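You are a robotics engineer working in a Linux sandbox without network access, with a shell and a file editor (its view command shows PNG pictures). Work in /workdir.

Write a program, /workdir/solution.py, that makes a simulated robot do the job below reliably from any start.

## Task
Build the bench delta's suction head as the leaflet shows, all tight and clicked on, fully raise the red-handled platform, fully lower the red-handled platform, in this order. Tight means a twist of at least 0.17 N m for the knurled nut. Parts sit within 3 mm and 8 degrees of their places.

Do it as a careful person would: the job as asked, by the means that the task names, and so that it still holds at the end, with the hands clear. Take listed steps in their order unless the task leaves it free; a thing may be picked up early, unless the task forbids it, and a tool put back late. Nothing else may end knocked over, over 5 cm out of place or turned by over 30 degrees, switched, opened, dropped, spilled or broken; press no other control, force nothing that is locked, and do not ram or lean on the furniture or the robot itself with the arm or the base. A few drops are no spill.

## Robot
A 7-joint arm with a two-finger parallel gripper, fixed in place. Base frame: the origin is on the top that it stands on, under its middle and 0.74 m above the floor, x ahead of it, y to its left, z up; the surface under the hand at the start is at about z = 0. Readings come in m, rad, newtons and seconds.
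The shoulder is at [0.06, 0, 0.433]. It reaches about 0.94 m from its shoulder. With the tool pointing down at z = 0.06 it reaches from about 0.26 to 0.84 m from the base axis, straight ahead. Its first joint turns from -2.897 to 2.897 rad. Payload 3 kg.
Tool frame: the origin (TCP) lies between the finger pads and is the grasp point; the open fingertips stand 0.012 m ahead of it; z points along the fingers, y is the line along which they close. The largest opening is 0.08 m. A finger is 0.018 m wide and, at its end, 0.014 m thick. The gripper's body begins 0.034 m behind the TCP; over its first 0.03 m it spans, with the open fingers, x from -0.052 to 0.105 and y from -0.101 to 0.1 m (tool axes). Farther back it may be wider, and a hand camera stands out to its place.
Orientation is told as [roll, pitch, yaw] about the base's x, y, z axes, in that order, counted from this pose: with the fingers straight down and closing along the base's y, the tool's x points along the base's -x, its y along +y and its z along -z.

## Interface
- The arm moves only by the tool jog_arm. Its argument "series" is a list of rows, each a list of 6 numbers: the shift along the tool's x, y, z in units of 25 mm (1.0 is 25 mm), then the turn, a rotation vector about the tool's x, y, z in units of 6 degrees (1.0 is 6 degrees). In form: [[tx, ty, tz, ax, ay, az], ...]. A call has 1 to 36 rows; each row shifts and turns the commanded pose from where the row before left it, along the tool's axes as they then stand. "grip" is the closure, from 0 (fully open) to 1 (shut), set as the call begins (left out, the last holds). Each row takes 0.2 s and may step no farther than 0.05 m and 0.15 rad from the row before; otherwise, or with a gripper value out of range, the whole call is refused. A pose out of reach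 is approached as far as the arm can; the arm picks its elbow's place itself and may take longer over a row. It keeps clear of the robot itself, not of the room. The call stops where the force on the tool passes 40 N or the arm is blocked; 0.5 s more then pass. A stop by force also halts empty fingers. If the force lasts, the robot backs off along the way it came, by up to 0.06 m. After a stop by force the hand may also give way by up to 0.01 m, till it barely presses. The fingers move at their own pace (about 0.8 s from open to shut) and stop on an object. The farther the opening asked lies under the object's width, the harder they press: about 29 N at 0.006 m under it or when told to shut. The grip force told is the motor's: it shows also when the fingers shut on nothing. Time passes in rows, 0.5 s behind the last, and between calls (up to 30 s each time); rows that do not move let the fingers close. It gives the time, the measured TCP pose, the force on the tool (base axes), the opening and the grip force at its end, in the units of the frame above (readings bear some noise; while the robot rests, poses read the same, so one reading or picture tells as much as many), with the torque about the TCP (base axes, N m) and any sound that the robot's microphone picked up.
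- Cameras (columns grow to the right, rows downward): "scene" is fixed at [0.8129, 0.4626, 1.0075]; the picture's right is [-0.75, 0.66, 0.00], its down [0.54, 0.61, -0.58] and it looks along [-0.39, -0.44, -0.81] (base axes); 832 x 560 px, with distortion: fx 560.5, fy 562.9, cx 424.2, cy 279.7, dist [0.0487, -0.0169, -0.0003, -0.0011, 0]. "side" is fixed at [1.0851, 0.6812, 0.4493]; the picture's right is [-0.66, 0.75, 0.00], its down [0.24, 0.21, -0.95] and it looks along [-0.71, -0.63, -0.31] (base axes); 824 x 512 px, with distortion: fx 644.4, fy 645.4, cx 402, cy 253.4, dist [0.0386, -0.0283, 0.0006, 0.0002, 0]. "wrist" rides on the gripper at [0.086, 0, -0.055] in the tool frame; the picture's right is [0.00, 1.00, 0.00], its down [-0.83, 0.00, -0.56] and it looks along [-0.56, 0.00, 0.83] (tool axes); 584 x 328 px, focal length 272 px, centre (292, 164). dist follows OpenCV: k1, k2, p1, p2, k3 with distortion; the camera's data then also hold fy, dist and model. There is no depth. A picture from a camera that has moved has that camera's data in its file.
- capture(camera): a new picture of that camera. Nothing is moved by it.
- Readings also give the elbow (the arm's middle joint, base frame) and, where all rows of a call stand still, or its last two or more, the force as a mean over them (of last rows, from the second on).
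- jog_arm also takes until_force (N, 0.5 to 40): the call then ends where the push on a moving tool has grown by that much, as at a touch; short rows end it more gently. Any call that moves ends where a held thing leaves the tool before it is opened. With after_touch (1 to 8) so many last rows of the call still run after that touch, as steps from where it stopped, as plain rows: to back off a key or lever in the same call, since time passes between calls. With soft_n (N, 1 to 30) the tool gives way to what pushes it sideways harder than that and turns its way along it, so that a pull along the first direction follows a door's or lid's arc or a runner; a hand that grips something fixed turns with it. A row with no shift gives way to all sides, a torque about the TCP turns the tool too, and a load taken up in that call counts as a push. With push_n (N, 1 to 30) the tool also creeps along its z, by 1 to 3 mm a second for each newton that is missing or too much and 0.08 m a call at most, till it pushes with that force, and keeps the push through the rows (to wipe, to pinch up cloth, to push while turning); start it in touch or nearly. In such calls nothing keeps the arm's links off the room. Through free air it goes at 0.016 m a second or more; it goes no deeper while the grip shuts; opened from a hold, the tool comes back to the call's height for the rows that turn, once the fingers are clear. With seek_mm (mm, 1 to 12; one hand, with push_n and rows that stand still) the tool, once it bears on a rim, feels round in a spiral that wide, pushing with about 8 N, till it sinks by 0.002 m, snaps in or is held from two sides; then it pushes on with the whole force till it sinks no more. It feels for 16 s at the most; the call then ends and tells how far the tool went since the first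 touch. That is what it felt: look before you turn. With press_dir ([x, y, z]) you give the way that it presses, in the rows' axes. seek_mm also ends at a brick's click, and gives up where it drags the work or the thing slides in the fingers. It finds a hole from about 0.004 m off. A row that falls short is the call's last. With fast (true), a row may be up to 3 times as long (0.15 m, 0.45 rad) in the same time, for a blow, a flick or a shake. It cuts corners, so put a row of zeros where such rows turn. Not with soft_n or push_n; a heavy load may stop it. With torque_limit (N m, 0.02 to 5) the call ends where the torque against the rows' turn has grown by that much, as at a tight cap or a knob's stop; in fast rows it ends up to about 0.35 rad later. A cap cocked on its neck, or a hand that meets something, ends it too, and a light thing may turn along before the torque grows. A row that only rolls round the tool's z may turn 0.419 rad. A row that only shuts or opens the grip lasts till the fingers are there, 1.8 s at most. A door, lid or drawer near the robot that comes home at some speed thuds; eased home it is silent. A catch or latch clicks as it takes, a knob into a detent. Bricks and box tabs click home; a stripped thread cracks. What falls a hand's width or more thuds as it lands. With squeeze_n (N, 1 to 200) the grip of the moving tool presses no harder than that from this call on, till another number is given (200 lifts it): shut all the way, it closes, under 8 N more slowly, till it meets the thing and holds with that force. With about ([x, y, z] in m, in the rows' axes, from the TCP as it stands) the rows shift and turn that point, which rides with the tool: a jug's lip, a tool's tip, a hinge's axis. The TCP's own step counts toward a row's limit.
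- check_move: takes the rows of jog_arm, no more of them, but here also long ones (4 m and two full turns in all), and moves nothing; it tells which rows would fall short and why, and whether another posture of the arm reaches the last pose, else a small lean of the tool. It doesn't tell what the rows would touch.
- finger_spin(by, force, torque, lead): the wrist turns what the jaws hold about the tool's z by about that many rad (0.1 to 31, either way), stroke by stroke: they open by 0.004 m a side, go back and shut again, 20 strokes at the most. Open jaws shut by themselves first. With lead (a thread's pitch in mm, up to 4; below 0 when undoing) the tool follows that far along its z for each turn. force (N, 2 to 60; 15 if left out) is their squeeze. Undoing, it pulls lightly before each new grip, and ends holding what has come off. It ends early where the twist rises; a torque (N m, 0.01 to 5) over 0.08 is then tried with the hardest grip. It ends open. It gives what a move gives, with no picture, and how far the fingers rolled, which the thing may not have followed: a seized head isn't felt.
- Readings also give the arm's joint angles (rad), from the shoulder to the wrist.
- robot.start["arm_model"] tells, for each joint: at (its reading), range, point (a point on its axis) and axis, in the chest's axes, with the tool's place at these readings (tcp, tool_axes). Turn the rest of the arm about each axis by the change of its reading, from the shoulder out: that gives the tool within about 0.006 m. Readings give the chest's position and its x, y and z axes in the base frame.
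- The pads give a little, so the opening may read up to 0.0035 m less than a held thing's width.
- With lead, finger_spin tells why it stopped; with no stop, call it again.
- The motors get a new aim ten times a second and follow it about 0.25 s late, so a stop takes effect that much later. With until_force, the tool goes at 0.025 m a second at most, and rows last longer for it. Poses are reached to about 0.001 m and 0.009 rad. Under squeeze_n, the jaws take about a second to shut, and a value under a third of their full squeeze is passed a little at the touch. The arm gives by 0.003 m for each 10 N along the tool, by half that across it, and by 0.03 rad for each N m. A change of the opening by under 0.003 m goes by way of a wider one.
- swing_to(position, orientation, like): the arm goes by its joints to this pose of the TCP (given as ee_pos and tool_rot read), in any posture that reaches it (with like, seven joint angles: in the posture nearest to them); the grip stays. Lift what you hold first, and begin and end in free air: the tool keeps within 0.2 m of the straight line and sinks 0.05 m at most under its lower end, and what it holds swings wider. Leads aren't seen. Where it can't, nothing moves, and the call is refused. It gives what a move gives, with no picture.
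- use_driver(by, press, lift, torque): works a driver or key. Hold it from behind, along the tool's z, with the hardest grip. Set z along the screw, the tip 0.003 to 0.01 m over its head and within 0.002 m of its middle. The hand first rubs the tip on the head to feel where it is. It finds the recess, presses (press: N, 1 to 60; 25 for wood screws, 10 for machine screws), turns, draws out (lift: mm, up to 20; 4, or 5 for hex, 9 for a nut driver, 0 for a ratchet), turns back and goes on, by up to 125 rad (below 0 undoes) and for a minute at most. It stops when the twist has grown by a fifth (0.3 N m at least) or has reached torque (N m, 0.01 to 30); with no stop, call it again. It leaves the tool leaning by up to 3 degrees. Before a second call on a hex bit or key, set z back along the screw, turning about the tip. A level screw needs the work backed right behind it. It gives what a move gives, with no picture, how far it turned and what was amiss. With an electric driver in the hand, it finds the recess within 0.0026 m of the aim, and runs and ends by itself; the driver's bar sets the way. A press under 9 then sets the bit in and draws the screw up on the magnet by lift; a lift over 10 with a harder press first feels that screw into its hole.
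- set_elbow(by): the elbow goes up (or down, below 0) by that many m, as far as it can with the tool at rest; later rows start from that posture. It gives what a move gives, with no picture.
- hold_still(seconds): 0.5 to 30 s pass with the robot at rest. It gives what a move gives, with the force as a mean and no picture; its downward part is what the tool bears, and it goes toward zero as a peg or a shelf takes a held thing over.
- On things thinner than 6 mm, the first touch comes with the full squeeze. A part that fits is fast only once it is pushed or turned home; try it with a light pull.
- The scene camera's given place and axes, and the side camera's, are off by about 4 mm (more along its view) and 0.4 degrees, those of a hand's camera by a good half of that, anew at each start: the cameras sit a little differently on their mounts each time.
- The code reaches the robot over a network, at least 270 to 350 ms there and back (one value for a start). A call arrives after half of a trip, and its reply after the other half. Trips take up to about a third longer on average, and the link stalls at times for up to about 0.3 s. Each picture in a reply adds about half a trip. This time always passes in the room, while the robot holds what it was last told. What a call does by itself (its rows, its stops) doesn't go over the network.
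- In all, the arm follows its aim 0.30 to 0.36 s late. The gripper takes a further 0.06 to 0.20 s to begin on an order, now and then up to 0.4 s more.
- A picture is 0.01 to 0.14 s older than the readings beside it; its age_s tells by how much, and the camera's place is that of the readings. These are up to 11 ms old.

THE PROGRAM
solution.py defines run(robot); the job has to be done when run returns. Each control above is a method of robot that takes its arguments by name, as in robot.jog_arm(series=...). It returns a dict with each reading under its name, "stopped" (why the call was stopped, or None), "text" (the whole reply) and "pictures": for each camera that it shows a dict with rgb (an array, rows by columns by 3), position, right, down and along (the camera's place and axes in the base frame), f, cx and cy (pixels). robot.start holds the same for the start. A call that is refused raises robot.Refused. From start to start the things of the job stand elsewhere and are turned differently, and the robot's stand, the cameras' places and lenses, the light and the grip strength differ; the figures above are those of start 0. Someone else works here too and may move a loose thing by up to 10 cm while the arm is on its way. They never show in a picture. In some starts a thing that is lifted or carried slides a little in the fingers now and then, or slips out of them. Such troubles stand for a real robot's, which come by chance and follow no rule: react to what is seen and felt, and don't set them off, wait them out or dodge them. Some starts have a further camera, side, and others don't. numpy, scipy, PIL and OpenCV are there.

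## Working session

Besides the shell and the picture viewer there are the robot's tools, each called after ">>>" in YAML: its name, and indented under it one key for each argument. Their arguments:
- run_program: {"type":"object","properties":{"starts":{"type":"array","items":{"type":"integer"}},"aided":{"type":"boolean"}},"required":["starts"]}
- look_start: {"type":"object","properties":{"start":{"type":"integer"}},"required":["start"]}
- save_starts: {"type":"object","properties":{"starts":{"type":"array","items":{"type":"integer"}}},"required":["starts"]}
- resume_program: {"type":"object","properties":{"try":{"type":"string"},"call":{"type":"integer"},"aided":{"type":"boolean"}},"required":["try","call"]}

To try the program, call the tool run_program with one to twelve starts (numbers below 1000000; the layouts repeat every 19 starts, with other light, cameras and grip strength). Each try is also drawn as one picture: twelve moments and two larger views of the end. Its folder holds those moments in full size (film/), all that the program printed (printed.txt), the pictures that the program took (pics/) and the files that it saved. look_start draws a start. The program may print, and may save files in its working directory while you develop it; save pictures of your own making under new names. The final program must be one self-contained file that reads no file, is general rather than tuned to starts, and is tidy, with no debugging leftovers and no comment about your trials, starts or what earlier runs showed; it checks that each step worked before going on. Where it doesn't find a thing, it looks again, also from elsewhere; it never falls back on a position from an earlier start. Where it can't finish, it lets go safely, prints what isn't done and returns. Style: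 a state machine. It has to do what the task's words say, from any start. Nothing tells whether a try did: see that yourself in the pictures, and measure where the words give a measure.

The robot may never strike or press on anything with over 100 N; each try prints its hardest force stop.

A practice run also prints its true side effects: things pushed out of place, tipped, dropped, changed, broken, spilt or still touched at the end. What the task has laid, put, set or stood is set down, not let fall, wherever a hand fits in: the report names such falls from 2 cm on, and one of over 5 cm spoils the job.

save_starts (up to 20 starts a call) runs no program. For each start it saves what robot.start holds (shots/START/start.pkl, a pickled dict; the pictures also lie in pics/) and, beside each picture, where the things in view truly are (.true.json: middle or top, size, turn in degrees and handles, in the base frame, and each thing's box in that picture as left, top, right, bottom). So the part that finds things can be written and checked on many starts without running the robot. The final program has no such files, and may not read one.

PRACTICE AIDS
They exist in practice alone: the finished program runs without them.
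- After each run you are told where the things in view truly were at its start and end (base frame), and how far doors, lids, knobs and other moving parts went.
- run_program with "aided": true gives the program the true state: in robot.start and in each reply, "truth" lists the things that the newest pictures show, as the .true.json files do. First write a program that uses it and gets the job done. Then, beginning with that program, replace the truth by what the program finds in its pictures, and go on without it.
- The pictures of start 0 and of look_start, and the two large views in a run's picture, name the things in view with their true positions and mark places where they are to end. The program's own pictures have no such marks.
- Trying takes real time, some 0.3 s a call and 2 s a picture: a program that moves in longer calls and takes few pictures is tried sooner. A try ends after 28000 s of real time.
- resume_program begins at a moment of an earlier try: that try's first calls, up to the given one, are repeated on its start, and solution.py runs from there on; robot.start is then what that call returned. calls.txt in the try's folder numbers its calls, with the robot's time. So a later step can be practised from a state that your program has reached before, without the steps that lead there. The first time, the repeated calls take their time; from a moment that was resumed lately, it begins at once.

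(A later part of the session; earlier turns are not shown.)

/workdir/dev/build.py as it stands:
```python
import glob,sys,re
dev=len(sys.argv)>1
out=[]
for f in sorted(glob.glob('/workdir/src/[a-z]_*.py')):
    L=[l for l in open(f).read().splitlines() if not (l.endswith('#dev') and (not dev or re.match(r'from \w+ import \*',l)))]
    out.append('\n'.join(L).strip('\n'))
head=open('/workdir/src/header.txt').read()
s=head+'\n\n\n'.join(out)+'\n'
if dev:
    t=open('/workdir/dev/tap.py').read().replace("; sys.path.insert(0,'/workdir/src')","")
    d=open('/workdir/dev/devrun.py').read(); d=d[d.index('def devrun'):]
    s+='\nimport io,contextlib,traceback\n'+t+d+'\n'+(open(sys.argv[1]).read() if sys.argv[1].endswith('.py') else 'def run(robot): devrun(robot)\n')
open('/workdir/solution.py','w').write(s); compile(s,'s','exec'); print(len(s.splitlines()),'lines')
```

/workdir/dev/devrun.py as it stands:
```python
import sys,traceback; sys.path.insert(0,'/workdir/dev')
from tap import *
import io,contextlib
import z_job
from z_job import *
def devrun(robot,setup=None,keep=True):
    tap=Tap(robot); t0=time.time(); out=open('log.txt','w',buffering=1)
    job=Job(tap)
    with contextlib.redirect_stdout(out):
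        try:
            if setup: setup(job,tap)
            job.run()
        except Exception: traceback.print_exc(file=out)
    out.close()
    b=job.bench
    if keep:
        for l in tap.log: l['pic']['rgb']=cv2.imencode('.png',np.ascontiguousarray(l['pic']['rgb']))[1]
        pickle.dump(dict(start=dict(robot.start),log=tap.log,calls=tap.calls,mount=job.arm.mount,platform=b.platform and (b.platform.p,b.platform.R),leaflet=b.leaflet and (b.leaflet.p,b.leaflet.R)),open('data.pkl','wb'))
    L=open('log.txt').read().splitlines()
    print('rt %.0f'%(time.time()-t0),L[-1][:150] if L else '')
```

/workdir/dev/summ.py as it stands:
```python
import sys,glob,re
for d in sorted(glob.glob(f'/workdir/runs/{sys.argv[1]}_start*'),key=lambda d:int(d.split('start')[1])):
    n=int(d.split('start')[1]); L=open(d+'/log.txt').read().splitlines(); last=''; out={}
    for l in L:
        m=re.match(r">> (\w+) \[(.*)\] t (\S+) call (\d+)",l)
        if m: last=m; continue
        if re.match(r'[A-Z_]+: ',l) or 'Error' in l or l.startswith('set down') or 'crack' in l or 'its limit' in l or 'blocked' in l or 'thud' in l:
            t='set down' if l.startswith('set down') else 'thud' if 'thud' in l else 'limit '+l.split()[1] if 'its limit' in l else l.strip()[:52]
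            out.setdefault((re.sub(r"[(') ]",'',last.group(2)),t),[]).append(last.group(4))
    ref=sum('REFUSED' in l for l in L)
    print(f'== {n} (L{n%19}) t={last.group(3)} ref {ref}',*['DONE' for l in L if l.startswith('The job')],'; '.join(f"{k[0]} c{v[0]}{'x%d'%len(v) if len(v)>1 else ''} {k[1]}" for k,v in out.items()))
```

```bash
cd /workdir; ls; ls runs | tail -15; wc -l src/*.py solution.py; python dev/build.py dev; wc -l solution.py
```

```text
dev
pics
runs
shots
solution.py
src
start0
v
025_start122
025_start124
025_start130
026_start116
026_start119
026_start120
026_start121
026_start123
026_start125
026_start126
026_start127
026_start128
026_start129
026_start131
026_start132
    98 src/a_geometry.py
   177 src/b_shapes.py
   258 src/c_vision.py
    93 src/d_kinematics.py
    75 src/e_terrain.py
   264 src/f_arm.py
    62 src/g_finding.py
   196 src/h_parts.py
   162 src/i_bench.py
   146 src/j_looking.py
   422 src/k_handling.py
   221 src/z_job.py
  2221 solution.py
  4395 total
2221 lines
2221 solution.py
```

>>> run_program:
  starts: [116,119,132,120,133,134,135,136,137,138,139,140]

```text
start 116: the program ran to its end; ended at 1928 s after 589 calls; force stops 0; side effects: none; picture: runs/027_start116/film.png
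truly, at the start (base frame, m): bench delta middle [0.31, -0.185, 0.035], turned 90.0 degrees; star gasket middle [0.387, -0.482, 0.023], turned 80.0 degrees; star manifold middle [0.254, -0.458, 0.026], turned 80.0 degrees; brass filter middle [0.24, 0.238, 0.007], turned 46.0 degrees; brass filter middle [0.24, 0.178, 0.008], turned -15.0 degrees; brass filter middle [0.464, -0.088, 0.007], turned 146.0 degrees; blue ejector middle [0.435, -0.018, 0.015], turned -14.0 degrees; knurled nut middle [0.265, 0.007, 0.015], turned -28.0 degrees; knurled nut middle [0.212, 0.0, 0.015], turned -171.0 degrees; knurled nut middle [0.319, 0.219, 0.007], turned 107.0 degrees; knurled nut middle [0.496, -0.029, 0.007], turned 8.0 degrees; small suction cup middle [0.354, 0.094, 0.022], turned -84.0 degrees; small suction cup middle [0.377, 0.215, 0.014], turned -124.0 degrees; small suction cup middle [0.342, 0.028, 0.022], turned 154.0 degrees; white muffler middle [0.431, 0.178, 0.011], turned 36.0 degrees; red-handled platform middle [0.323, -0.185, 0.137], slid to 0.0001 (shut 0.0, open 0.06)
truly, at the end (base frame, m): bench delta middle [0.31, -0.185, 0.035], turned 90.0 degrees; star gasket middle [0.317, -0.174, 0.14], turned -30.0 degrees; star manifold middle [0.317, -0.173, 0.149], turned -30.0 degrees; brass filter middle [0.258, -0.184, 0.162], turned 120.0 degrees; brass filter middle [0.335, -0.23, 0.162], turned 119.0 degrees; brass filter middle [0.336, -0.14, 0.162], turned -67.0 degrees; blue ejector middle [0.31, -0.185, 0.162], turned 61.0 degrees; knurled nut middle [0.258, -0.185, 0.175], turned -158.0 degrees; knurled nut middle [0.336, -0.23, 0.175], turned 23.0 degrees; knurled nut middle [0.336, -0.14, 0.175], turned 104.0 degrees; knurled nut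 middle [0.31, -0.185, 0.175], turned -33.0 degrees; small suction cup middle [0.258, -0.185, 0.201], turned 52.0 degrees; small suction cup middle [0.336, -0.14, 0.201], turned -126.0 degrees; small suction cup middle [0.336, -0.23, 0.201], turned 64.0 degrees; white muffler middle [0.31, -0.185, 0.198], turned -97.0 degrees; red-handled platform middle [0.323, -0.185, 0.137], slid to -0.0 (shut 0.0, open 0.06)
truly, parts that move: red-handled platform slides from 0 (shut) to 60 (open) mm: 0.1 at the start, 0 to 60 on the way, -0 at the end
rt 1242 The job is done.

start 119: the program ran to its end; ended at 1868 s after 570 calls; force stops 0; side effects: none; picture: runs/027_start119/film.png
truly, at the start (base frame, m): bench delta middle [0.456, 0.053, 0.035], turned 135.0 degrees; star gasket middle [0.712, -0.051, 0.023], turned 144.0 degrees; star manifold middle [0.633, -0.16, 0.026], turned 144.0 degrees; brass filter middle [0.22, 0.355, 0.007], turned 40.0 degrees; brass filter middle [0.225, 0.124, 0.008], turned -49.0 degrees; brass filter middle [0.21, 0.46, 0.007], turned 78.0 degrees; blue ejector middle [0.392, 0.398, 0.007], turned 152.0 degrees; knurled nut middle [0.502, 0.264, 0.007], turned -19.0 degrees; knurled nut middle [0.312, 0.152, 0.015], turned 68.0 degrees; knurled nut middle [0.317, 0.335, 0.015], turned -76.0 degrees; knurled nut middle [0.42, 0.354, 0.007], turned -166.0 degrees; small suction cup middle [0.355, 0.221, 0.022], turned -1.0 degrees; small suction cup middle [0.243, 0.248, 0.022], turned 128.0 degrees; small suction cup middle [0.24, 0.369, 0.013], turned -136.0 degrees; white muffler middle [0.201, 0.288, 0.019], turned -38.0 degrees; red-handled platform middle [0.465, 0.063, 0.137], slid to 0.0001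 (shut 0.0, open 0.06)
truly, at the end (base frame, m): bench delta middle [0.456, 0.053, 0.035], turned 135.0 degrees; star gasket middle [0.452, 0.067, 0.141], turned 15.0 degrees; star manifold middle [0.453, 0.067, 0.149], turned 15.0 degrees; brass filter middle [0.443, 0.104, 0.162], turned 22.0 degrees; brass filter middle [0.507, 0.039, 0.162], turned 126.0 degrees; brass filter middle [0.419, 0.017, 0.162], turned 93.0 degrees; blue ejector middle [0.456, 0.053, 0.162], turned 62.0 degrees; knurled nut middle [0.456, 0.053, 0.175], turned -78.0 degrees; knurled nut middle [0.506, 0.04, 0.175], turned 81.0 degrees; knurled nut middle [0.419, 0.016, 0.175], turned -97.0 degrees; knurled nut middle [0.443, 0.103, 0.175], turned 167.0 degrees; small suction cup middle [0.506, 0.04, 0.201], turned -2.0 degrees; small suction cup middle [0.443, 0.103, 0.201], turned 82.0 degrees; small suction cup middle [0.419, 0.016, 0.201], turned -91.0 degrees; white muffler middle [0.456, 0.053, 0.198], turned -158.0 degrees; red-handled platform middle [0.465, 0.063, 0.137], slid to 0.0 (shut 0.0, open 0.06)
truly, parts that move: red-handled platform slides from 0 (shut) to 60 (open) mm: 0.1 at the start, -0 to 60 on the way, 0 at the end
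rt 1164 The job is done.

start 132: the program ran to its end; ended at 1775 s after 484 calls; force stops 0; side effects: none; picture: runs/027_start132/film.png
truly, at the start (base frame, m): bench delta middle [0.36, -0.185, 0.035], turned 90.0 degrees; star gasket middle [0.43, -0.474, 0.023], turned 85.0 degrees; star manifold middle [0.296, -0.461, 0.026], turned 85.0 degrees; brass filter middle [0.374, 0.08, 0.015], turned -146.0 degrees; brass filter middle [0.412, 0.085, 0.015], turned 136.0 degrees; brass filter middle [0.55, 0.042, 0.007], turned 78.0 degrees; blue ejector middle [0.369, 0.12, 0.015], turned 84.0 degrees; knurled nut middle [0.491, 0.18, 0.01], turned 168.0 degrees; knurled nut middle [0.558, 0.091, 0.007], turned -154.0 degrees; knurled nut middle [0.519, -0.158, 0.007], turned 102.0 degrees; knurled nut middle [0.533, -0.099, 0.007], turned -124.0 degrees; small suction cup middle [0.415, 0.257, 0.014], turned -141.0 degrees; small suction cup middle [0.528, 0.238, 0.014], turned -104.0 degrees; small suction cup middle [0.334, 0.234, 0.014], turned 148.0 degrees; white muffler middle [0.436, 0.132, 0.019], turned 21.0 degrees; red-handled platform middle [0.373, -0.185, 0.137], slid to 0.0001 (shut 0.0, open 0.06)
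truly, at the end (base frame, m): bench delta middle [0.36, -0.185, 0.035], turned 90.0 degrees; star gasket middle [0.366, -0.173, 0.14], turned -30.0 degrees; star manifold middle [0.367, -0.173, 0.149], turned -30.0 degrees; brass filter middle [0.385, -0.14, 0.162], turned -115.0 degrees; brass filter middle [0.308, -0.184, 0.162], turned 67.0 degrees; brass filter middle [0.385, -0.23, 0.162], turned 92.0 degrees; blue ejector middle [0.36, -0.184, 0.162], turned 7.0 degrees; knurled nut middle [0.386, -0.23, 0.175], turned 112.0 degrees; knurled nut middle [0.308, -0.185, 0.175], turned -123.0 degrees; knurled nut middle [0.36, -0.185, 0.175], turned 133.0 degrees; knurled nut middle [0.386, -0.14, 0.175], turned -48.0 degrees; small suction cup middle [0.308, -0.185, 0.201], turned -141.0 degrees; small suction cup middle [0.386, -0.14, 0.201], turned -103.0 degrees; small suction cup middle [0.386, -0.23, 0.201], turned 135.0 degrees; white muffler middle [0.36, -0.185, 0.198], turned -7.0 degrees; red-handled platform middle [0.373, -0.185, 0.137], slid to -0.0 (shut 0.0, open 0.06)
truly, parts that move: red-handled platform slides from 0 (shut) to 60 (open) mm: 0.1 at the start, -0 to 60 on the way, -0 at the end
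rt 1185 The job is done.

start 120: the program ran to its end; ended at 1726 s after 654 calls; force stops 0; side effects: none; picture: runs/027_start120/film.png
truly, at the start (base frame, m): bench delta middle [0.45, 0.366, 0.035], turned 79.0 degrees; star gasket middle [0.692, 0.396, 0.023], turned 174.0 degrees; star manifold middle [0.763, 0.246, 0.014], turned -133.0 degrees; brass filter middle [0.036, 0.359, 0.007], turned -178.0 degrees; brass filter middle [0.187, 0.474, 0.007], turned 114.0 degrees; brass filter middle [0.029, 0.395, 0.007], turned -165.0 degrees; blue ejector middle [0.25, 0.365, 0.015], turned 102.0 degrees; knurled nut middle [0.185, 0.233, 0.015], turned -103.0 degrees; knurled nut middle [0.258, 0.304, 0.015], turned -17.0 degrees; knurled nut middle [0.273, 0.466, 0.011], turned 123.0 degrees; knurled nut middle [0.129, 0.455, 0.015], turned -130.0 degrees; small suction cup middle [0.136, 0.266, 0.022], turned 113.0 degrees; small suction cup middle [0.203, 0.418, 0.022], turned -60.0 degrees; small suction cup middle [0.035, 0.267, 0.014], turned 138.0 degrees; white muffler middle [0.233, 0.196, 0.008], turned 5.0 degrees; red-handled platform middle [0.463, 0.363, 0.137], slid to 0.0004 (shut 0.0, open 0.06)
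truly, at the end (base frame, m): bench delta middle [0.537, 0.401, 0.039], turned 133.0 degrees; star gasket middle [0.544, 0.399, 0.182], turned -107.0 degrees; star manifold middle [0.544, 0.399, 0.19], turned -107.0 degrees; brass filter middle [0.58, 0.387, 0.205], turned 117.0 degrees; brass filter middle [0.518, 0.453, 0.202], turned 158.0 degrees; brass filter middle [0.492, 0.366, 0.201], turned -125.0 degrees; blue ejector middle [0.529, 0.402, 0.203], turned 147.0 degrees; knurled nut middle [0.491, 0.367, 0.215], turned 176.0 degrees; knurled nut middle [0.53, 0.403, 0.216], turned -19.0 degrees; knurled nut middle [0.38, 0.15, 0.007], turned -23.0 degrees; knurled nut middle [0.518, 0.453, 0.215], turned -76.0 degrees; small suction cup middle [0.135, 0.264, 0.022], turned 113.0 degrees; small suction cup middle [0.201, 0.416, 0.022], turned -60.0 degrees; small suction cup middle [0.035, 0.267, 0.014], turned 138.0 degrees; white muffler middle [0.233, 0.196, 0.008], turned 5.0 degrees; red-handled platform middle [0.541, 0.411, 0.178], slid to 0.0365 (shut 0.0, open 0.06)
truly, parts that move: red-handled platform slides from 0 (shut) to 60 (open) mm: 0.4 at the start, -0 to 59.7 on the way, 36.5 at the end
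rt 1138 Not done: mount a nut, mount a muffler, mount a cup, mount a cup, mount a cup, raise the platform, lower the platform

start 133: the program ran to its end; ended at 1747 s after 491 calls; force stops 0; side effects: none; picture: runs/027_start133/film.png
truly, at the start (base frame, m): bench delta middle [0.36, -0.085, 0.035], turned 90.0 degrees; star gasket middle [0.449, -0.375, 0.023], turned 89.0 degrees; star manifold middle [0.314, -0.412, 0.014], turned 68.0 degrees; brass filter middle [0.284, 0.16, 0.015], turned 33.0 degrees; brass filter middle [0.338, 0.284, 0.007], turned -101.0 degrees; brass filter middle [0.273, 0.264, 0.015], turned -37.0 degrees; blue ejector middle [0.19, 0.319, 0.007], turned -118.0 degrees; knurled nut middle [0.504, 0.017, 0.007], turned -147.0 degrees; knurled nut middle [0.544, 0.333, 0.007], turned -57.0 degrees; knurled nut middle [0.267, 0.203, 0.015], turned 126.0 degrees; knurled nut middle [0.543, 0.172, 0.007], turned -101.0 degrees; small suction cup middle [0.546, 0.257, 0.014], turned 3.0 degrees; small suction cup middle [0.394, 0.167, 0.022], turned 32.0 degrees; small suction cup middle [0.349, 0.334, 0.014], turned -5.0 degrees; white muffler middle [0.501, 0.161, 0.019], turned 149.0 degrees; red-handled platform middle [0.373, -0.085, 0.137], slid to 0.0001 (shut 0.0, open 0.06)
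truly, at the end (base frame, m): bench delta middle [0.36, -0.085, 0.035], turned 90.0 degrees; star gasket middle [0.347, -0.085, 0.14], turned 90.0 degrees; star manifold middle [0.347, -0.085, 0.149], turned 90.0 degrees; brass filter middle [0.386, -0.129, 0.162], turned -7.0 degrees; brass filter middle [0.309, -0.084, 0.162], turned -29.0 degrees; brass filter middle [0.386, -0.04, 0.162], turned -35.0 degrees; blue ejector middle [0.36, -0.085, 0.162], turned -136.0 degrees; knurled nut middle [0.386, -0.04, 0.175], turned 62.0 degrees; knurled nut middle [0.308, -0.085, 0.175], turned 91.0 degrees; knurled nut middle [0.36, -0.085, 0.175], turned 41.0 degrees; knurled nut middle [0.386, -0.13, 0.175], turned -131.0 degrees; small suction cup middle [0.386, -0.04, 0.201], turned 1.0 degrees; small suction cup middle [0.308, -0.085, 0.201], turned -178.0 degrees; small suction cup middle [0.386, -0.13, 0.201], turned -19.0 degrees; white muffler middle [0.36, -0.085, 0.198], turned 165.0 degrees; red-handled platform middle [0.373, -0.085, 0.137], slid to -0.0 (shut 0.0, open 0.06)
truly, parts that move: red-handled platform slides from 0 (shut) to 60 (open) mm: 0.1 at the start, -0 to 60 on the way, -0 at the end
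rt 1162 The job is done.

start 134: the program ran to its end; ended at 2011 s after 545 calls; force stops 4, the hardest at 40 N; side effects: none; picture: runs/027_start134/film.png
truly, at the start (base frame, m): bench delta middle [0.31, -0.135, 0.035], turned 90.0 degrees; star gasket middle [0.42, -0.377, 0.023], turned 89.0 degrees; star manifold middle [0.285, -0.374, 0.026], turned 89.0 degrees; brass filter middle [0.5, 0.162, 0.007], turned 110.0 degrees; brass filter middle [0.373, 0.137, 0.015], turned 169.0 degrees; brass filter middle [0.253, 0.214, 0.015], turned 25.0 degrees; blue ejector middle [0.214, 0.288, 0.007], turned -142.0 degrees; knurled nut middle [0.362, 0.205, 0.015], turned -106.0 degrees; knurled nut middle [0.303, 0.293, 0.007], turned 65.0 degrees; knurled nut middle [0.481, 0.286, 0.007], turned -168.0 degrees; knurled nut middle [0.508, 0.115, 0.007], turned -39.0 degrees; small suction cup middle [0.363, 0.278, 0.014], turned 62.0 degrees; small suction cup middle [0.387, 0.075, 0.022], turned 59.0 degrees; small suction cup middle [0.306, 0.076, 0.022], turned -94.0 degrees; white muffler middle [0.25, 0.094, 0.019], turned -76.0 degrees; red-handled platform middle [0.323, -0.135, 0.137], slid to 0.0001 (shut 0.0, open 0.06)
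truly, at the end (base frame, m): bench delta middle [0.316, -0.136, 0.035], turned 95.0 degrees; star gasket middle [0.323, -0.147, 0.141], turned -146.0 degrees; star manifold middle [0.322, -0.125, 0.149], turned -25.0 degrees; brass filter middle [0.346, -0.178, 0.162], turned 24.0 degrees; brass filter middle [0.265, -0.14, 0.162], turned -130.0 degrees; brass filter middle [0.338, -0.09, 0.162], turned -17.0 degrees; blue ejector middle [0.316, -0.136, 0.162], turned 26.0 degrees; knurled nut middle [0.264, -0.141, 0.175], turned -71.0 degrees; knurled nut middle [0.316, -0.136, 0.175], turned -135.0 degrees; knurled nut middle [0.346, -0.179, 0.183], turned -174.0 degrees; knurled nut middle [0.338, -0.089, 0.175], turned 127.0 degrees; small suction cup middle [0.363, 0.278, 0.014], turned 62.0 degrees; small suction cup middle [0.387, 0.075, 0.022], turned 59.0 degrees; small suction cup middle [0.306, 0.076, 0.022], turned -94.0 degrees; white muffler middle [0.25, 0.094, 0.019], turned -76.0 degrees; red-handled platform middle [0.329, -0.135, 0.137], slid to -0.0 (shut 0.0, open 0.06)
truly, parts that move: red-handled platform slides from 0 (shut) to 60 (open) mm: 0.1 at the start, 0 to 5.2 on the way, -0 at the end
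rt 1345 Not done: mount a nut, mount a muffler, mount a cup, mount a cup, mount a cup, raise the platform, lower the platform

start 135: the program ran to its end; ended at 1896 s after 549 calls; force stops 0; side effects: none; picture: runs/027_start135/film.png
truly, at the start (base frame, m): bench delta middle [0.31, -0.185, 0.035], turned 90.0 degrees; star gasket middle [0.387, -0.482, 0.023], turned 80.0 degrees; star manifold middle [0.254, -0.458, 0.026], turned 80.0 degrees; brass filter middle [0.24, 0.238, 0.007], turned 46.0 degrees; brass filter middle [0.24, 0.178, 0.008], turned -15.0 degrees; brass filter middle [0.464, -0.088, 0.007], turned 146.0 degrees; blue ejector middle [0.435, -0.018, 0.015], turned -14.0 degrees; knurled nut middle [0.265, 0.007, 0.015], turned -28.0 degrees; knurled nut middle [0.212, 0.0, 0.015], turned -171.0 degrees; knurled nut middle [0.319, 0.219, 0.007], turned 107.0 degrees; knurled nut middle [0.496, -0.029, 0.007], turned 8.0 degrees; small suction cup middle [0.354, 0.094, 0.022], turned -84.0 degrees; small suction cup middle [0.377, 0.215, 0.014], turned -124.0 degrees; small suction cup middle [0.342, 0.028, 0.022], turned 154.0 degrees; white muffler middle [0.431, 0.178, 0.011], turned 36.0 degrees; red-handled platform middle [0.323, -0.185, 0.137], slid to 0.0001 (shut 0.0, open 0.06)
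truly, at the end (base frame, m): bench delta middle [0.31, -0.185, 0.035], turned 90.0 degrees; star gasket middle [0.317, -0.174, 0.141], turned -30.0 degrees; star manifold middle [0.316, -0.173, 0.149], turned -30.0 degrees; brass filter middle [0.337, -0.14, 0.162], turned 21.0 degrees; brass filter middle [0.258, -0.185, 0.162], turned 127.0 degrees; brass filter middle [0.336, -0.23, 0.162], turned 108.0 degrees; blue ejector middle [0.31, -0.186, 0.162], turned 46.0 degrees; knurled nut middle [0.258, -0.185, 0.175], turned -57.0 degrees; knurled nut middle [0.336, -0.23, 0.175], turned -147.0 degrees; knurled nut middle [0.336, -0.14, 0.175], turned 93.0 degrees; knurled nut middle [0.31, -0.185, 0.175], turned -18.0 degrees; small suction cup middle [0.336, -0.14, 0.201], turned -159.0 degrees; small suction cup middle [0.258, -0.185, 0.201], turned 24.0 degrees; small suction cup middle [0.336, -0.23, 0.201], turned 78.0 degrees; white muffler middle [0.31, -0.185, 0.198], turned -9.0 degrees; red-handled platform middle [0.323, -0.185, 0.137], slid to 0.0 (shut 0.0, open 0.06)
truly, parts that move: red-handled platform slides from 0 (shut) to 60 (open) mm: 0.1 at the start, -0 to 60 on the way, 0 at the end
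rt 1187 The job is done.

start 136: the program ran to its end; ended at 1603 s after 462 calls; force stops 0; side effects: none; picture: runs/027_start136/film.png
truly, at the start (base frame, m): bench delta middle [0.459, -0.231, 0.035], turned 10.0 degrees; star gasket middle [0.427, -0.49, 0.023], turned 95.0 degrees; star manifold middle [0.307, -0.565, 0.014], turned -83.0 degrees; brass filter middle [0.282, -0.048, 0.015], turned -142.0 degrees; brass filter middle [0.503, 0.171, 0.007], turned -179.0 degrees; brass filter middle [0.5, 0.052, 0.015], turned 3.0 degrees; blue ejector middle [0.31, 0.11, 0.015], turned -136.0 degrees; knurled nut middle [0.419, -0.02, 0.015], turned 153.0 degrees; knurled nut middle [0.27, -0.146, 0.007], turned 43.0 degrees; knurled nut middle [0.36, -0.035, 0.015], turned -90.0 degrees; knurled nut middle [0.551, 0.004, 0.007], turned 82.0 degrees; small suction cup middle [0.313, 0.217, 0.014], turned 59.0 degrees; small suction cup middle [0.456, 0.188, 0.014], turned -156.0 degrees; small suction cup middle [0.487, -0.049, 0.022], turned 105.0 degrees; white muffler middle [0.465, 0.13, 0.011], turned -26.0 degrees; red-handled platform middle [0.461, -0.244, 0.137], slid to 0.0004 (shut 0.0, open 0.06)
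truly, at the end (base frame, m): bench delta middle [0.459, -0.231, 0.035], turned 10.0 degrees; star gasket middle [0.448, -0.239, 0.14], turned 129.0 degrees; star manifold middle [0.47, -0.235, 0.149], turned -110.0 degrees; brass filter middle [0.508, -0.249, 0.162], turned 92.0 degrees; brass filter middle [0.419, -0.264, 0.162], turned 174.0 degrees; brass filter middle [0.45, -0.181, 0.162], turned -33.0 degrees; blue ejector middle [0.458, -0.23, 0.162], turned 129.0 degrees; knurled nut middle [0.419, -0.264, 0.175], turned 178.0 degrees; knurled nut middle [0.459, -0.231, 0.175], turned -99.0 degrees; knurled nut middle [0.45, -0.18, 0.175], turned -131.0 degrees; knurled nut middle [0.507, -0.249, 0.175], turned 58.0 degrees; small suction cup middle [0.419, -0.264, 0.201], turned 37.0 degrees; small suction cup middle [0.45, -0.18, 0.201], turned 125.0 degrees; small suction cup middle [0.507, -0.249, 0.201], turned 70.0 degrees; white muffler middle [0.459, -0.231, 0.198], turned -91.0 degrees; red-handled platform middle [0.461, -0.244, 0.137], slid to -0.0 (shut 0.0, open 0.06)
truly, parts that move: red-handled platform slides from 0 (shut) to 60 (open) mm: 0.4 at the start, -0 to 59.5 on the way, -0 at the end
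rt 1117 The job is done.

start 137: the program ran to its end; ended at 1635 s after 475 calls; force stops 0; side effects: none; picture: runs/027_start137/film.png
truly, at the start (base frame, m): bench delta middle [0.36, -0.085, 0.035], turned 90.0 degrees; star gasket middle [0.427, -0.354, 0.023], turned 83.0 degrees; star manifold middle [0.293, -0.337, 0.026], turned 83.0 degrees; brass filter middle [0.516, -0.018, 0.007], turned -55.0 degrees; brass filter middle [0.568, 0.023, 0.007], turned -166.0 degrees; brass filter middle [0.523, 0.101, 0.007], turned 127.0 degrees; blue ejector middle [0.541, 0.152, 0.007], turned -7.0 degrees; knurled nut middle [0.477, 0.199, 0.015], turned -97.0 degrees; knurled nut middle [0.5, 0.32, 0.007], turned 36.0 degrees; knurled nut middle [0.378, 0.166, 0.015], turned 77.0 degrees; knurled nut middle [0.258, 0.214, 0.015], turned 104.0 degrees; small suction cup middle [0.363, 0.309, 0.014], turned 172.0 degrees; small suction cup middle [0.183, 0.208, 0.014], turned 173.0 degrees; small suction cup middle [0.402, 0.219, 0.022], turned 114.0 degrees; white muffler middle [0.54, 0.256, 0.011], turned 5.0 degrees; red-handled platform middle [0.373, -0.085, 0.137], slid to 0.0001 (shut 0.0, open 0.06)
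truly, at the end (base frame, m): bench delta middle [0.36, -0.085, 0.035], turned 90.0 degrees; star gasket middle [0.347, -0.084, 0.14], turned 90.0 degrees; star manifold middle [0.346, -0.085, 0.149], turned 90.0 degrees; brass filter middle [0.386, -0.129, 0.162], turned -143.0 degrees; brass filter middle [0.308, -0.085, 0.162], turned -92.0 degrees; brass filter middle [0.386, -0.039, 0.162], turned -174.0 degrees; blue ejector middle [0.36, -0.085, 0.162], turned 8.0 degrees; knurled nut middle [0.386, -0.13, 0.175], turned -133.0 degrees; knurled nut middle [0.36, -0.085, 0.175], turned 1.0 degrees; knurled nut middle [0.308, -0.085, 0.175], turned -148.0 degrees; knurled nut middle [0.386, -0.04, 0.175], turned 12.0 degrees; small suction cup middle [0.386, -0.13, 0.201], turned 112.0 degrees; small suction cup middle [0.386, -0.04, 0.201], turned -156.0 degrees; small suction cup middle [0.308, -0.085, 0.201], turned -81.0 degrees; white muffler middle [0.36, -0.085, 0.198], turned 3.0 degrees; red-handled platform middle [0.373, -0.085, 0.137], slid to -0.0 (shut 0.0, open 0.06)
truly, parts that move: red-handled platform slides from 0 (shut) to 60 (open) mm: 0.1 at the start, -0 to 60 on the way, -0 at the end
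rt 1087 The job is done.

start 138: the program ran to its end; ended at 1958 s after 572 calls; force stops 0; side effects: none; picture: runs/027_start138/film.png
truly, at the start (base frame, m): bench delta middle [0.456, 0.053, 0.035], turned 135.0 degrees; star gasket middle [0.712, -0.051, 0.023], turned 144.0 degrees; star manifold middle [0.633, -0.16, 0.026], turned 144.0 degrees; brass filter middle [0.22, 0.355, 0.007], turned 40.0 degrees; brass filter middle [0.225, 0.124, 0.008], turned -49.0 degrees; brass filter middle [0.21, 0.46, 0.007], turned 78.0 degrees; blue ejector middle [0.392, 0.398, 0.007], turned 152.0 degrees; knurled nut middle [0.502, 0.264, 0.007], turned -19.0 degrees; knurled nut middle [0.312, 0.152, 0.015], turned 68.0 degrees; knurled nut middle [0.317, 0.335, 0.015], turned -76.0 degrees; knurled nut middle [0.421, 0.354, 0.007], turned -166.0 degrees; small suction cup middle [0.355, 0.221, 0.022], turned -1.0 degrees; small suction cup middle [0.243, 0.247, 0.022], turned 128.0 degrees; small suction cup middle [0.24, 0.369, 0.013], turned -136.0 degrees; white muffler middle [0.202, 0.288, 0.019], turned -38.0 degrees; red-handled platform middle [0.465, 0.062, 0.137], slid to 0.0001 (shut 0.0, open 0.06)
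truly, at the end (base frame, m): bench delta middle [0.456, 0.053, 0.035], turned 135.0 degrees; star gasket middle [0.447, 0.044, 0.14], turned 135.0 degrees; star manifold middle [0.452, 0.066, 0.149], turned 15.0 degrees; brass filter middle [0.442, 0.103, 0.162], turned 37.0 degrees; brass filter middle [0.506, 0.04, 0.162], turned -52.0 degrees; brass filter middle [0.419, 0.017, 0.162], turned 92.0 degrees; blue ejector middle [0.456, 0.053, 0.162], turned 48.0 degrees; knurled nut middle [0.442, 0.104, 0.175], turned 26.0 degrees; knurled nut middle [0.506, 0.04, 0.175], turned 67.0 degrees; knurled nut middle [0.419, 0.017, 0.175], turned -108.0 degrees; knurled nut middle [0.456, 0.053, 0.175], turned -177.0 degrees; small suction cup middle [0.506, 0.04, 0.201], turned -2.0 degrees; small suction cup middle [0.442, 0.104, 0.201], turned 82.0 degrees; small suction cup middle [0.419, 0.017, 0.201], turned -92.0 degrees; white muffler middle [0.456, 0.053, 0.198], turned 21.0 degrees; red-handled platform middle [0.465, 0.063, 0.137], slid to -0.0 (shut 0.0, open 0.06)
truly, parts that move: red-handled platform slides from 0 (shut) to 60 (open) mm: 0.1 at the start, -0 to 60 on the way, -0 at the end
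rt 1275 The job is done.

start 139: the program ran to its end; ended at 1614 s after 508 calls; force stops 13, the hardest at 45 N; side effects: trainer platform is still touched; picture: runs/027_start139/film.png
truly, at the start (base frame, m): bench delta middle [0.45, 0.366, 0.035], turned 79.0 degrees; star gasket middle [0.692, 0.396, 0.023], turned 174.0 degrees; star manifold middle [0.763, 0.246, 0.014], turned -133.0 degrees; brass filter middle [0.036, 0.359, 0.007], turned -178.0 degrees; brass filter middle [0.187, 0.474, 0.007], turned 114.0 degrees; brass filter middle [0.029, 0.395, 0.007], turned -165.0 degrees; blue ejector middle [0.25, 0.365, 0.015], turned 102.0 degrees; knurled nut middle [0.185, 0.233, 0.015], turned -103.0 degrees; knurled nut middle [0.258, 0.304, 0.015], turned -17.0 degrees; knurled nut middle [0.273, 0.466, 0.011], turned 123.0 degrees; knurled nut middle [0.129, 0.455, 0.015], turned -130.0 degrees; small suction cup middle [0.136, 0.266, 0.022], turned 113.0 degrees; small suction cup middle [0.203, 0.418, 0.022], turned -60.0 degrees; small suction cup middle [0.035, 0.267, 0.014], turned 138.0 degrees; white muffler middle [0.233, 0.196, 0.008], turned 5.0 degrees; red-handled platform middle [0.463, 0.363, 0.137], slid to 0.0004 (shut 0.0, open 0.06)
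truly, at the end (base frame, m): bench delta middle [0.321, 0.368, 0.035], turned 79.0 degrees; star gasket middle [0.326, 0.356, 0.145], turned -161.0 degrees; star manifold middle [0.33, 0.379, 0.153], turned 139.0 degrees; brass filter middle [0.269, 0.378, 0.166], turned -169.0 degrees; brass filter middle [0.354, 0.407, 0.166], turned 112.0 degrees; brass filter middle [0.337, 0.319, 0.166], turned -78.0 degrees; blue ejector middle [0.32, 0.369, 0.166], turned 121.0 degrees; knurled nut middle [0.27, 0.378, 0.181], turned 101.0 degrees; knurled nut middle [0.355, 0.408, 0.18], turned 13.0 degrees; knurled nut middle [0.294, 0.343, 0.149], turned -55.0 degrees; knurled nut middle [0.321, 0.368, 0.18], turned -116.0 degrees; small suction cup middle [0.071, 0.29, 0.022], turned 111.0 degrees; small suction cup middle [0.14, 0.442, 0.022], turned -61.0 degrees; small suction cup middle [-0.021, 0.298, 0.013], turned -123.0 degrees; white muffler middle [0.233, 0.196, 0.008], turned 5.0 degrees; red-handled platform middle [0.334, 0.366, 0.141], slid to 0.0045 (shut 0.0, open 0.06)
truly, parts that move: red-handled platform slides from 0 (shut) to 60 (open) mm: 0.4 at the start, 0 to 60 on the way, 4.5 at the end
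rt 1123 Not done: mount a nut, mount a muffler, mount a cup, mount a cup, mount a cup, raise the platform, lower the platform

start 140: the program ran to its end; ended at 1729 s after 504 calls; force stops 1, the hardest at 40 N; side effects: none; picture: runs/027_start140/film.png
truly, at the start (base frame, m): bench delta middle [0.315, 0.195, 0.035], turned 135.0 degrees; star gasket middle [0.587, 0.07, 0.023], turned 130.0 degrees; star manifold middle [0.483, -0.017, 0.026], turned 130.0 degrees; brass filter middle [0.008, 0.34, 0.008], turned 129.0 degrees; brass filter middle [0.138, 0.354, 0.015], turned 134.0 degrees; brass filter middle [0.385, 0.368, 0.007], turned -171.0 degrees; blue ejector middle [0.046, 0.539, 0.007], turned 16.0 degrees; knurled nut middle [0.342, 0.43, 0.007], turned -133.0 degrees; knurled nut middle [0.228, 0.547, 0.007], turned 111.0 degrees; knurled nut middle [0.194, 0.432, 0.015], turned -19.0 degrees; knurled nut middle [0.157, 0.585, 0.007], turned 1.0 degrees; small suction cup middle [-0.001, 0.474, 0.014], turned -90.0 degrees; small suction cup middle [0.075, 0.589, 0.014], turned -174.0 degrees; small suction cup middle [0.113, 0.307, 0.022], turned -107.0 degrees; white muffler middle [0.247, 0.494, 0.011], turned -157.0 degrees; red-handled platform middle [0.324, 0.204, 0.137], slid to 0.0001 (shut 0.0, open 0.06)
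truly, at the end (base frame, m): bench delta middle [0.314, 0.195, 0.035], turned 135.0 degrees; star gasket middle [0.306, 0.185, 0.14], turned 135.0 degrees; star manifold middle [0.305, 0.186, 0.149], turned 135.0 degrees; brass filter middle [0.278, 0.157, 0.162], turned -143.0 degrees; brass filter middle [0.302, 0.245, 0.162], turned 117.0 degrees; brass filter middle [0.364, 0.182, 0.162], turned 160.0 degrees; blue ejector middle [0.314, 0.194, 0.162], turned 31.0 degrees; knurled nut middle [0.314, 0.195, 0.175], turned -119.0 degrees; knurled nut middle [0.301, 0.245, 0.175], turned 47.0 degrees; knurled nut middle [0.365, 0.181, 0.175], turned 32.0 degrees; knurled nut middle [0.278, 0.158, 0.175], turned -154.0 degrees; small suction cup middle [0.301, 0.245, 0.201], turned -90.0 degrees; small suction cup middle [0.365, 0.181, 0.201], turned 170.0 degrees; small suction cup middle [0.278, 0.158, 0.201], turned -107.0 degrees; white muffler middle [0.314, 0.195, 0.198], turned -172.0 degrees; red-handled platform middle [0.324, 0.204, 0.137], slid to -0.0 (shut 0.0, open 0.06)
truly, parts that move: red-handled platform slides from 0 (shut) to 60 (open) mm: 0.1 at the start, 0 to 60 on the way, -0 at the end
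rt 1142 The job is done.
```

```bash
cd /workdir; python dev/summ.py 027 2>&1 | head -150
```

```text
== 116 (L2) t=1917.8 ref 3 DONE filter,2 c166 set down; muffler,3 c417x3 MOUNT: the muffler did not go home on its stud; muffler,3 c444 set down
== 119 (L5) t=1857.9 ref 12 DONE filter,2 c175 PICK: the filter is no longer where it was; filter,2 c193 PICK: the fingers met something beside the part; filter,2 c223 set down; cup,1 c478 set down
== 120 (L6) t=1713.0 ref 0 nut,2 c309x3 set down; nut,2 c330 #339 jog_arm {'until_force': 4} stopped in row 4: th; nut,2 c330 PICK: the fingers met something beside the part; nut,2 c386 MOUNT: the platform is not where it was; nut,2 c390x13 MEASURE: the close pictures don't bear out the platf
== 132 (L18) t=1764.7 ref 0 DONE nut,2 c308 set down
== 133 (L0) t=1736.9 ref 5 DONE filter,0 c107 PICK: the fingers did not close on the filter
== 134 (L1) t=2004.7 ref 3 nut,1 c301x2 TIGHTEN: the nut is not tight on its seat; nut,1 c318x4 CHECK: the nut hangs too high on its stud; nut,2 c416x17 CHECK: the nut hangs too high on its stud; nut,2 c440x4 limit jog_arm
== 135 (L2) t=1886.3 ref 6 DONE filter,0 c101 PICK: the fingers did not close on the filter; filter,1 c157 set down
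== 136 (L3) t=1593.6 ref 2 DONE 
== 137 (L4) t=1625.7 ref 5 DONE 
== 138 (L5) t=1948.7 ref 12 DONE filter,2 c195x2 set down; cup,1 c484 set down
== 139 (L6) t=1609.4 ref 0 manifold,3 c65 MOUNT: the part slipped out of the fingers; manifold,3 c67 SEARCH: the held thing left the tool; the commanded ; nut,2 c370x2 set down; nut,2 c426 MOUNT: the platform is not where it was; nut,2 c430 MEASURE: the part slipped out of the fingers; nut,2 c452x13 limit swing_to; nut,2 c452x13 limit the
== 140 (L7) t=1719.4 ref 2 DONE gasket,3 c40 limit jog_arm; filter,1 c142 set down; nut,2 c330 PICK: the nut is no longer where it was
```

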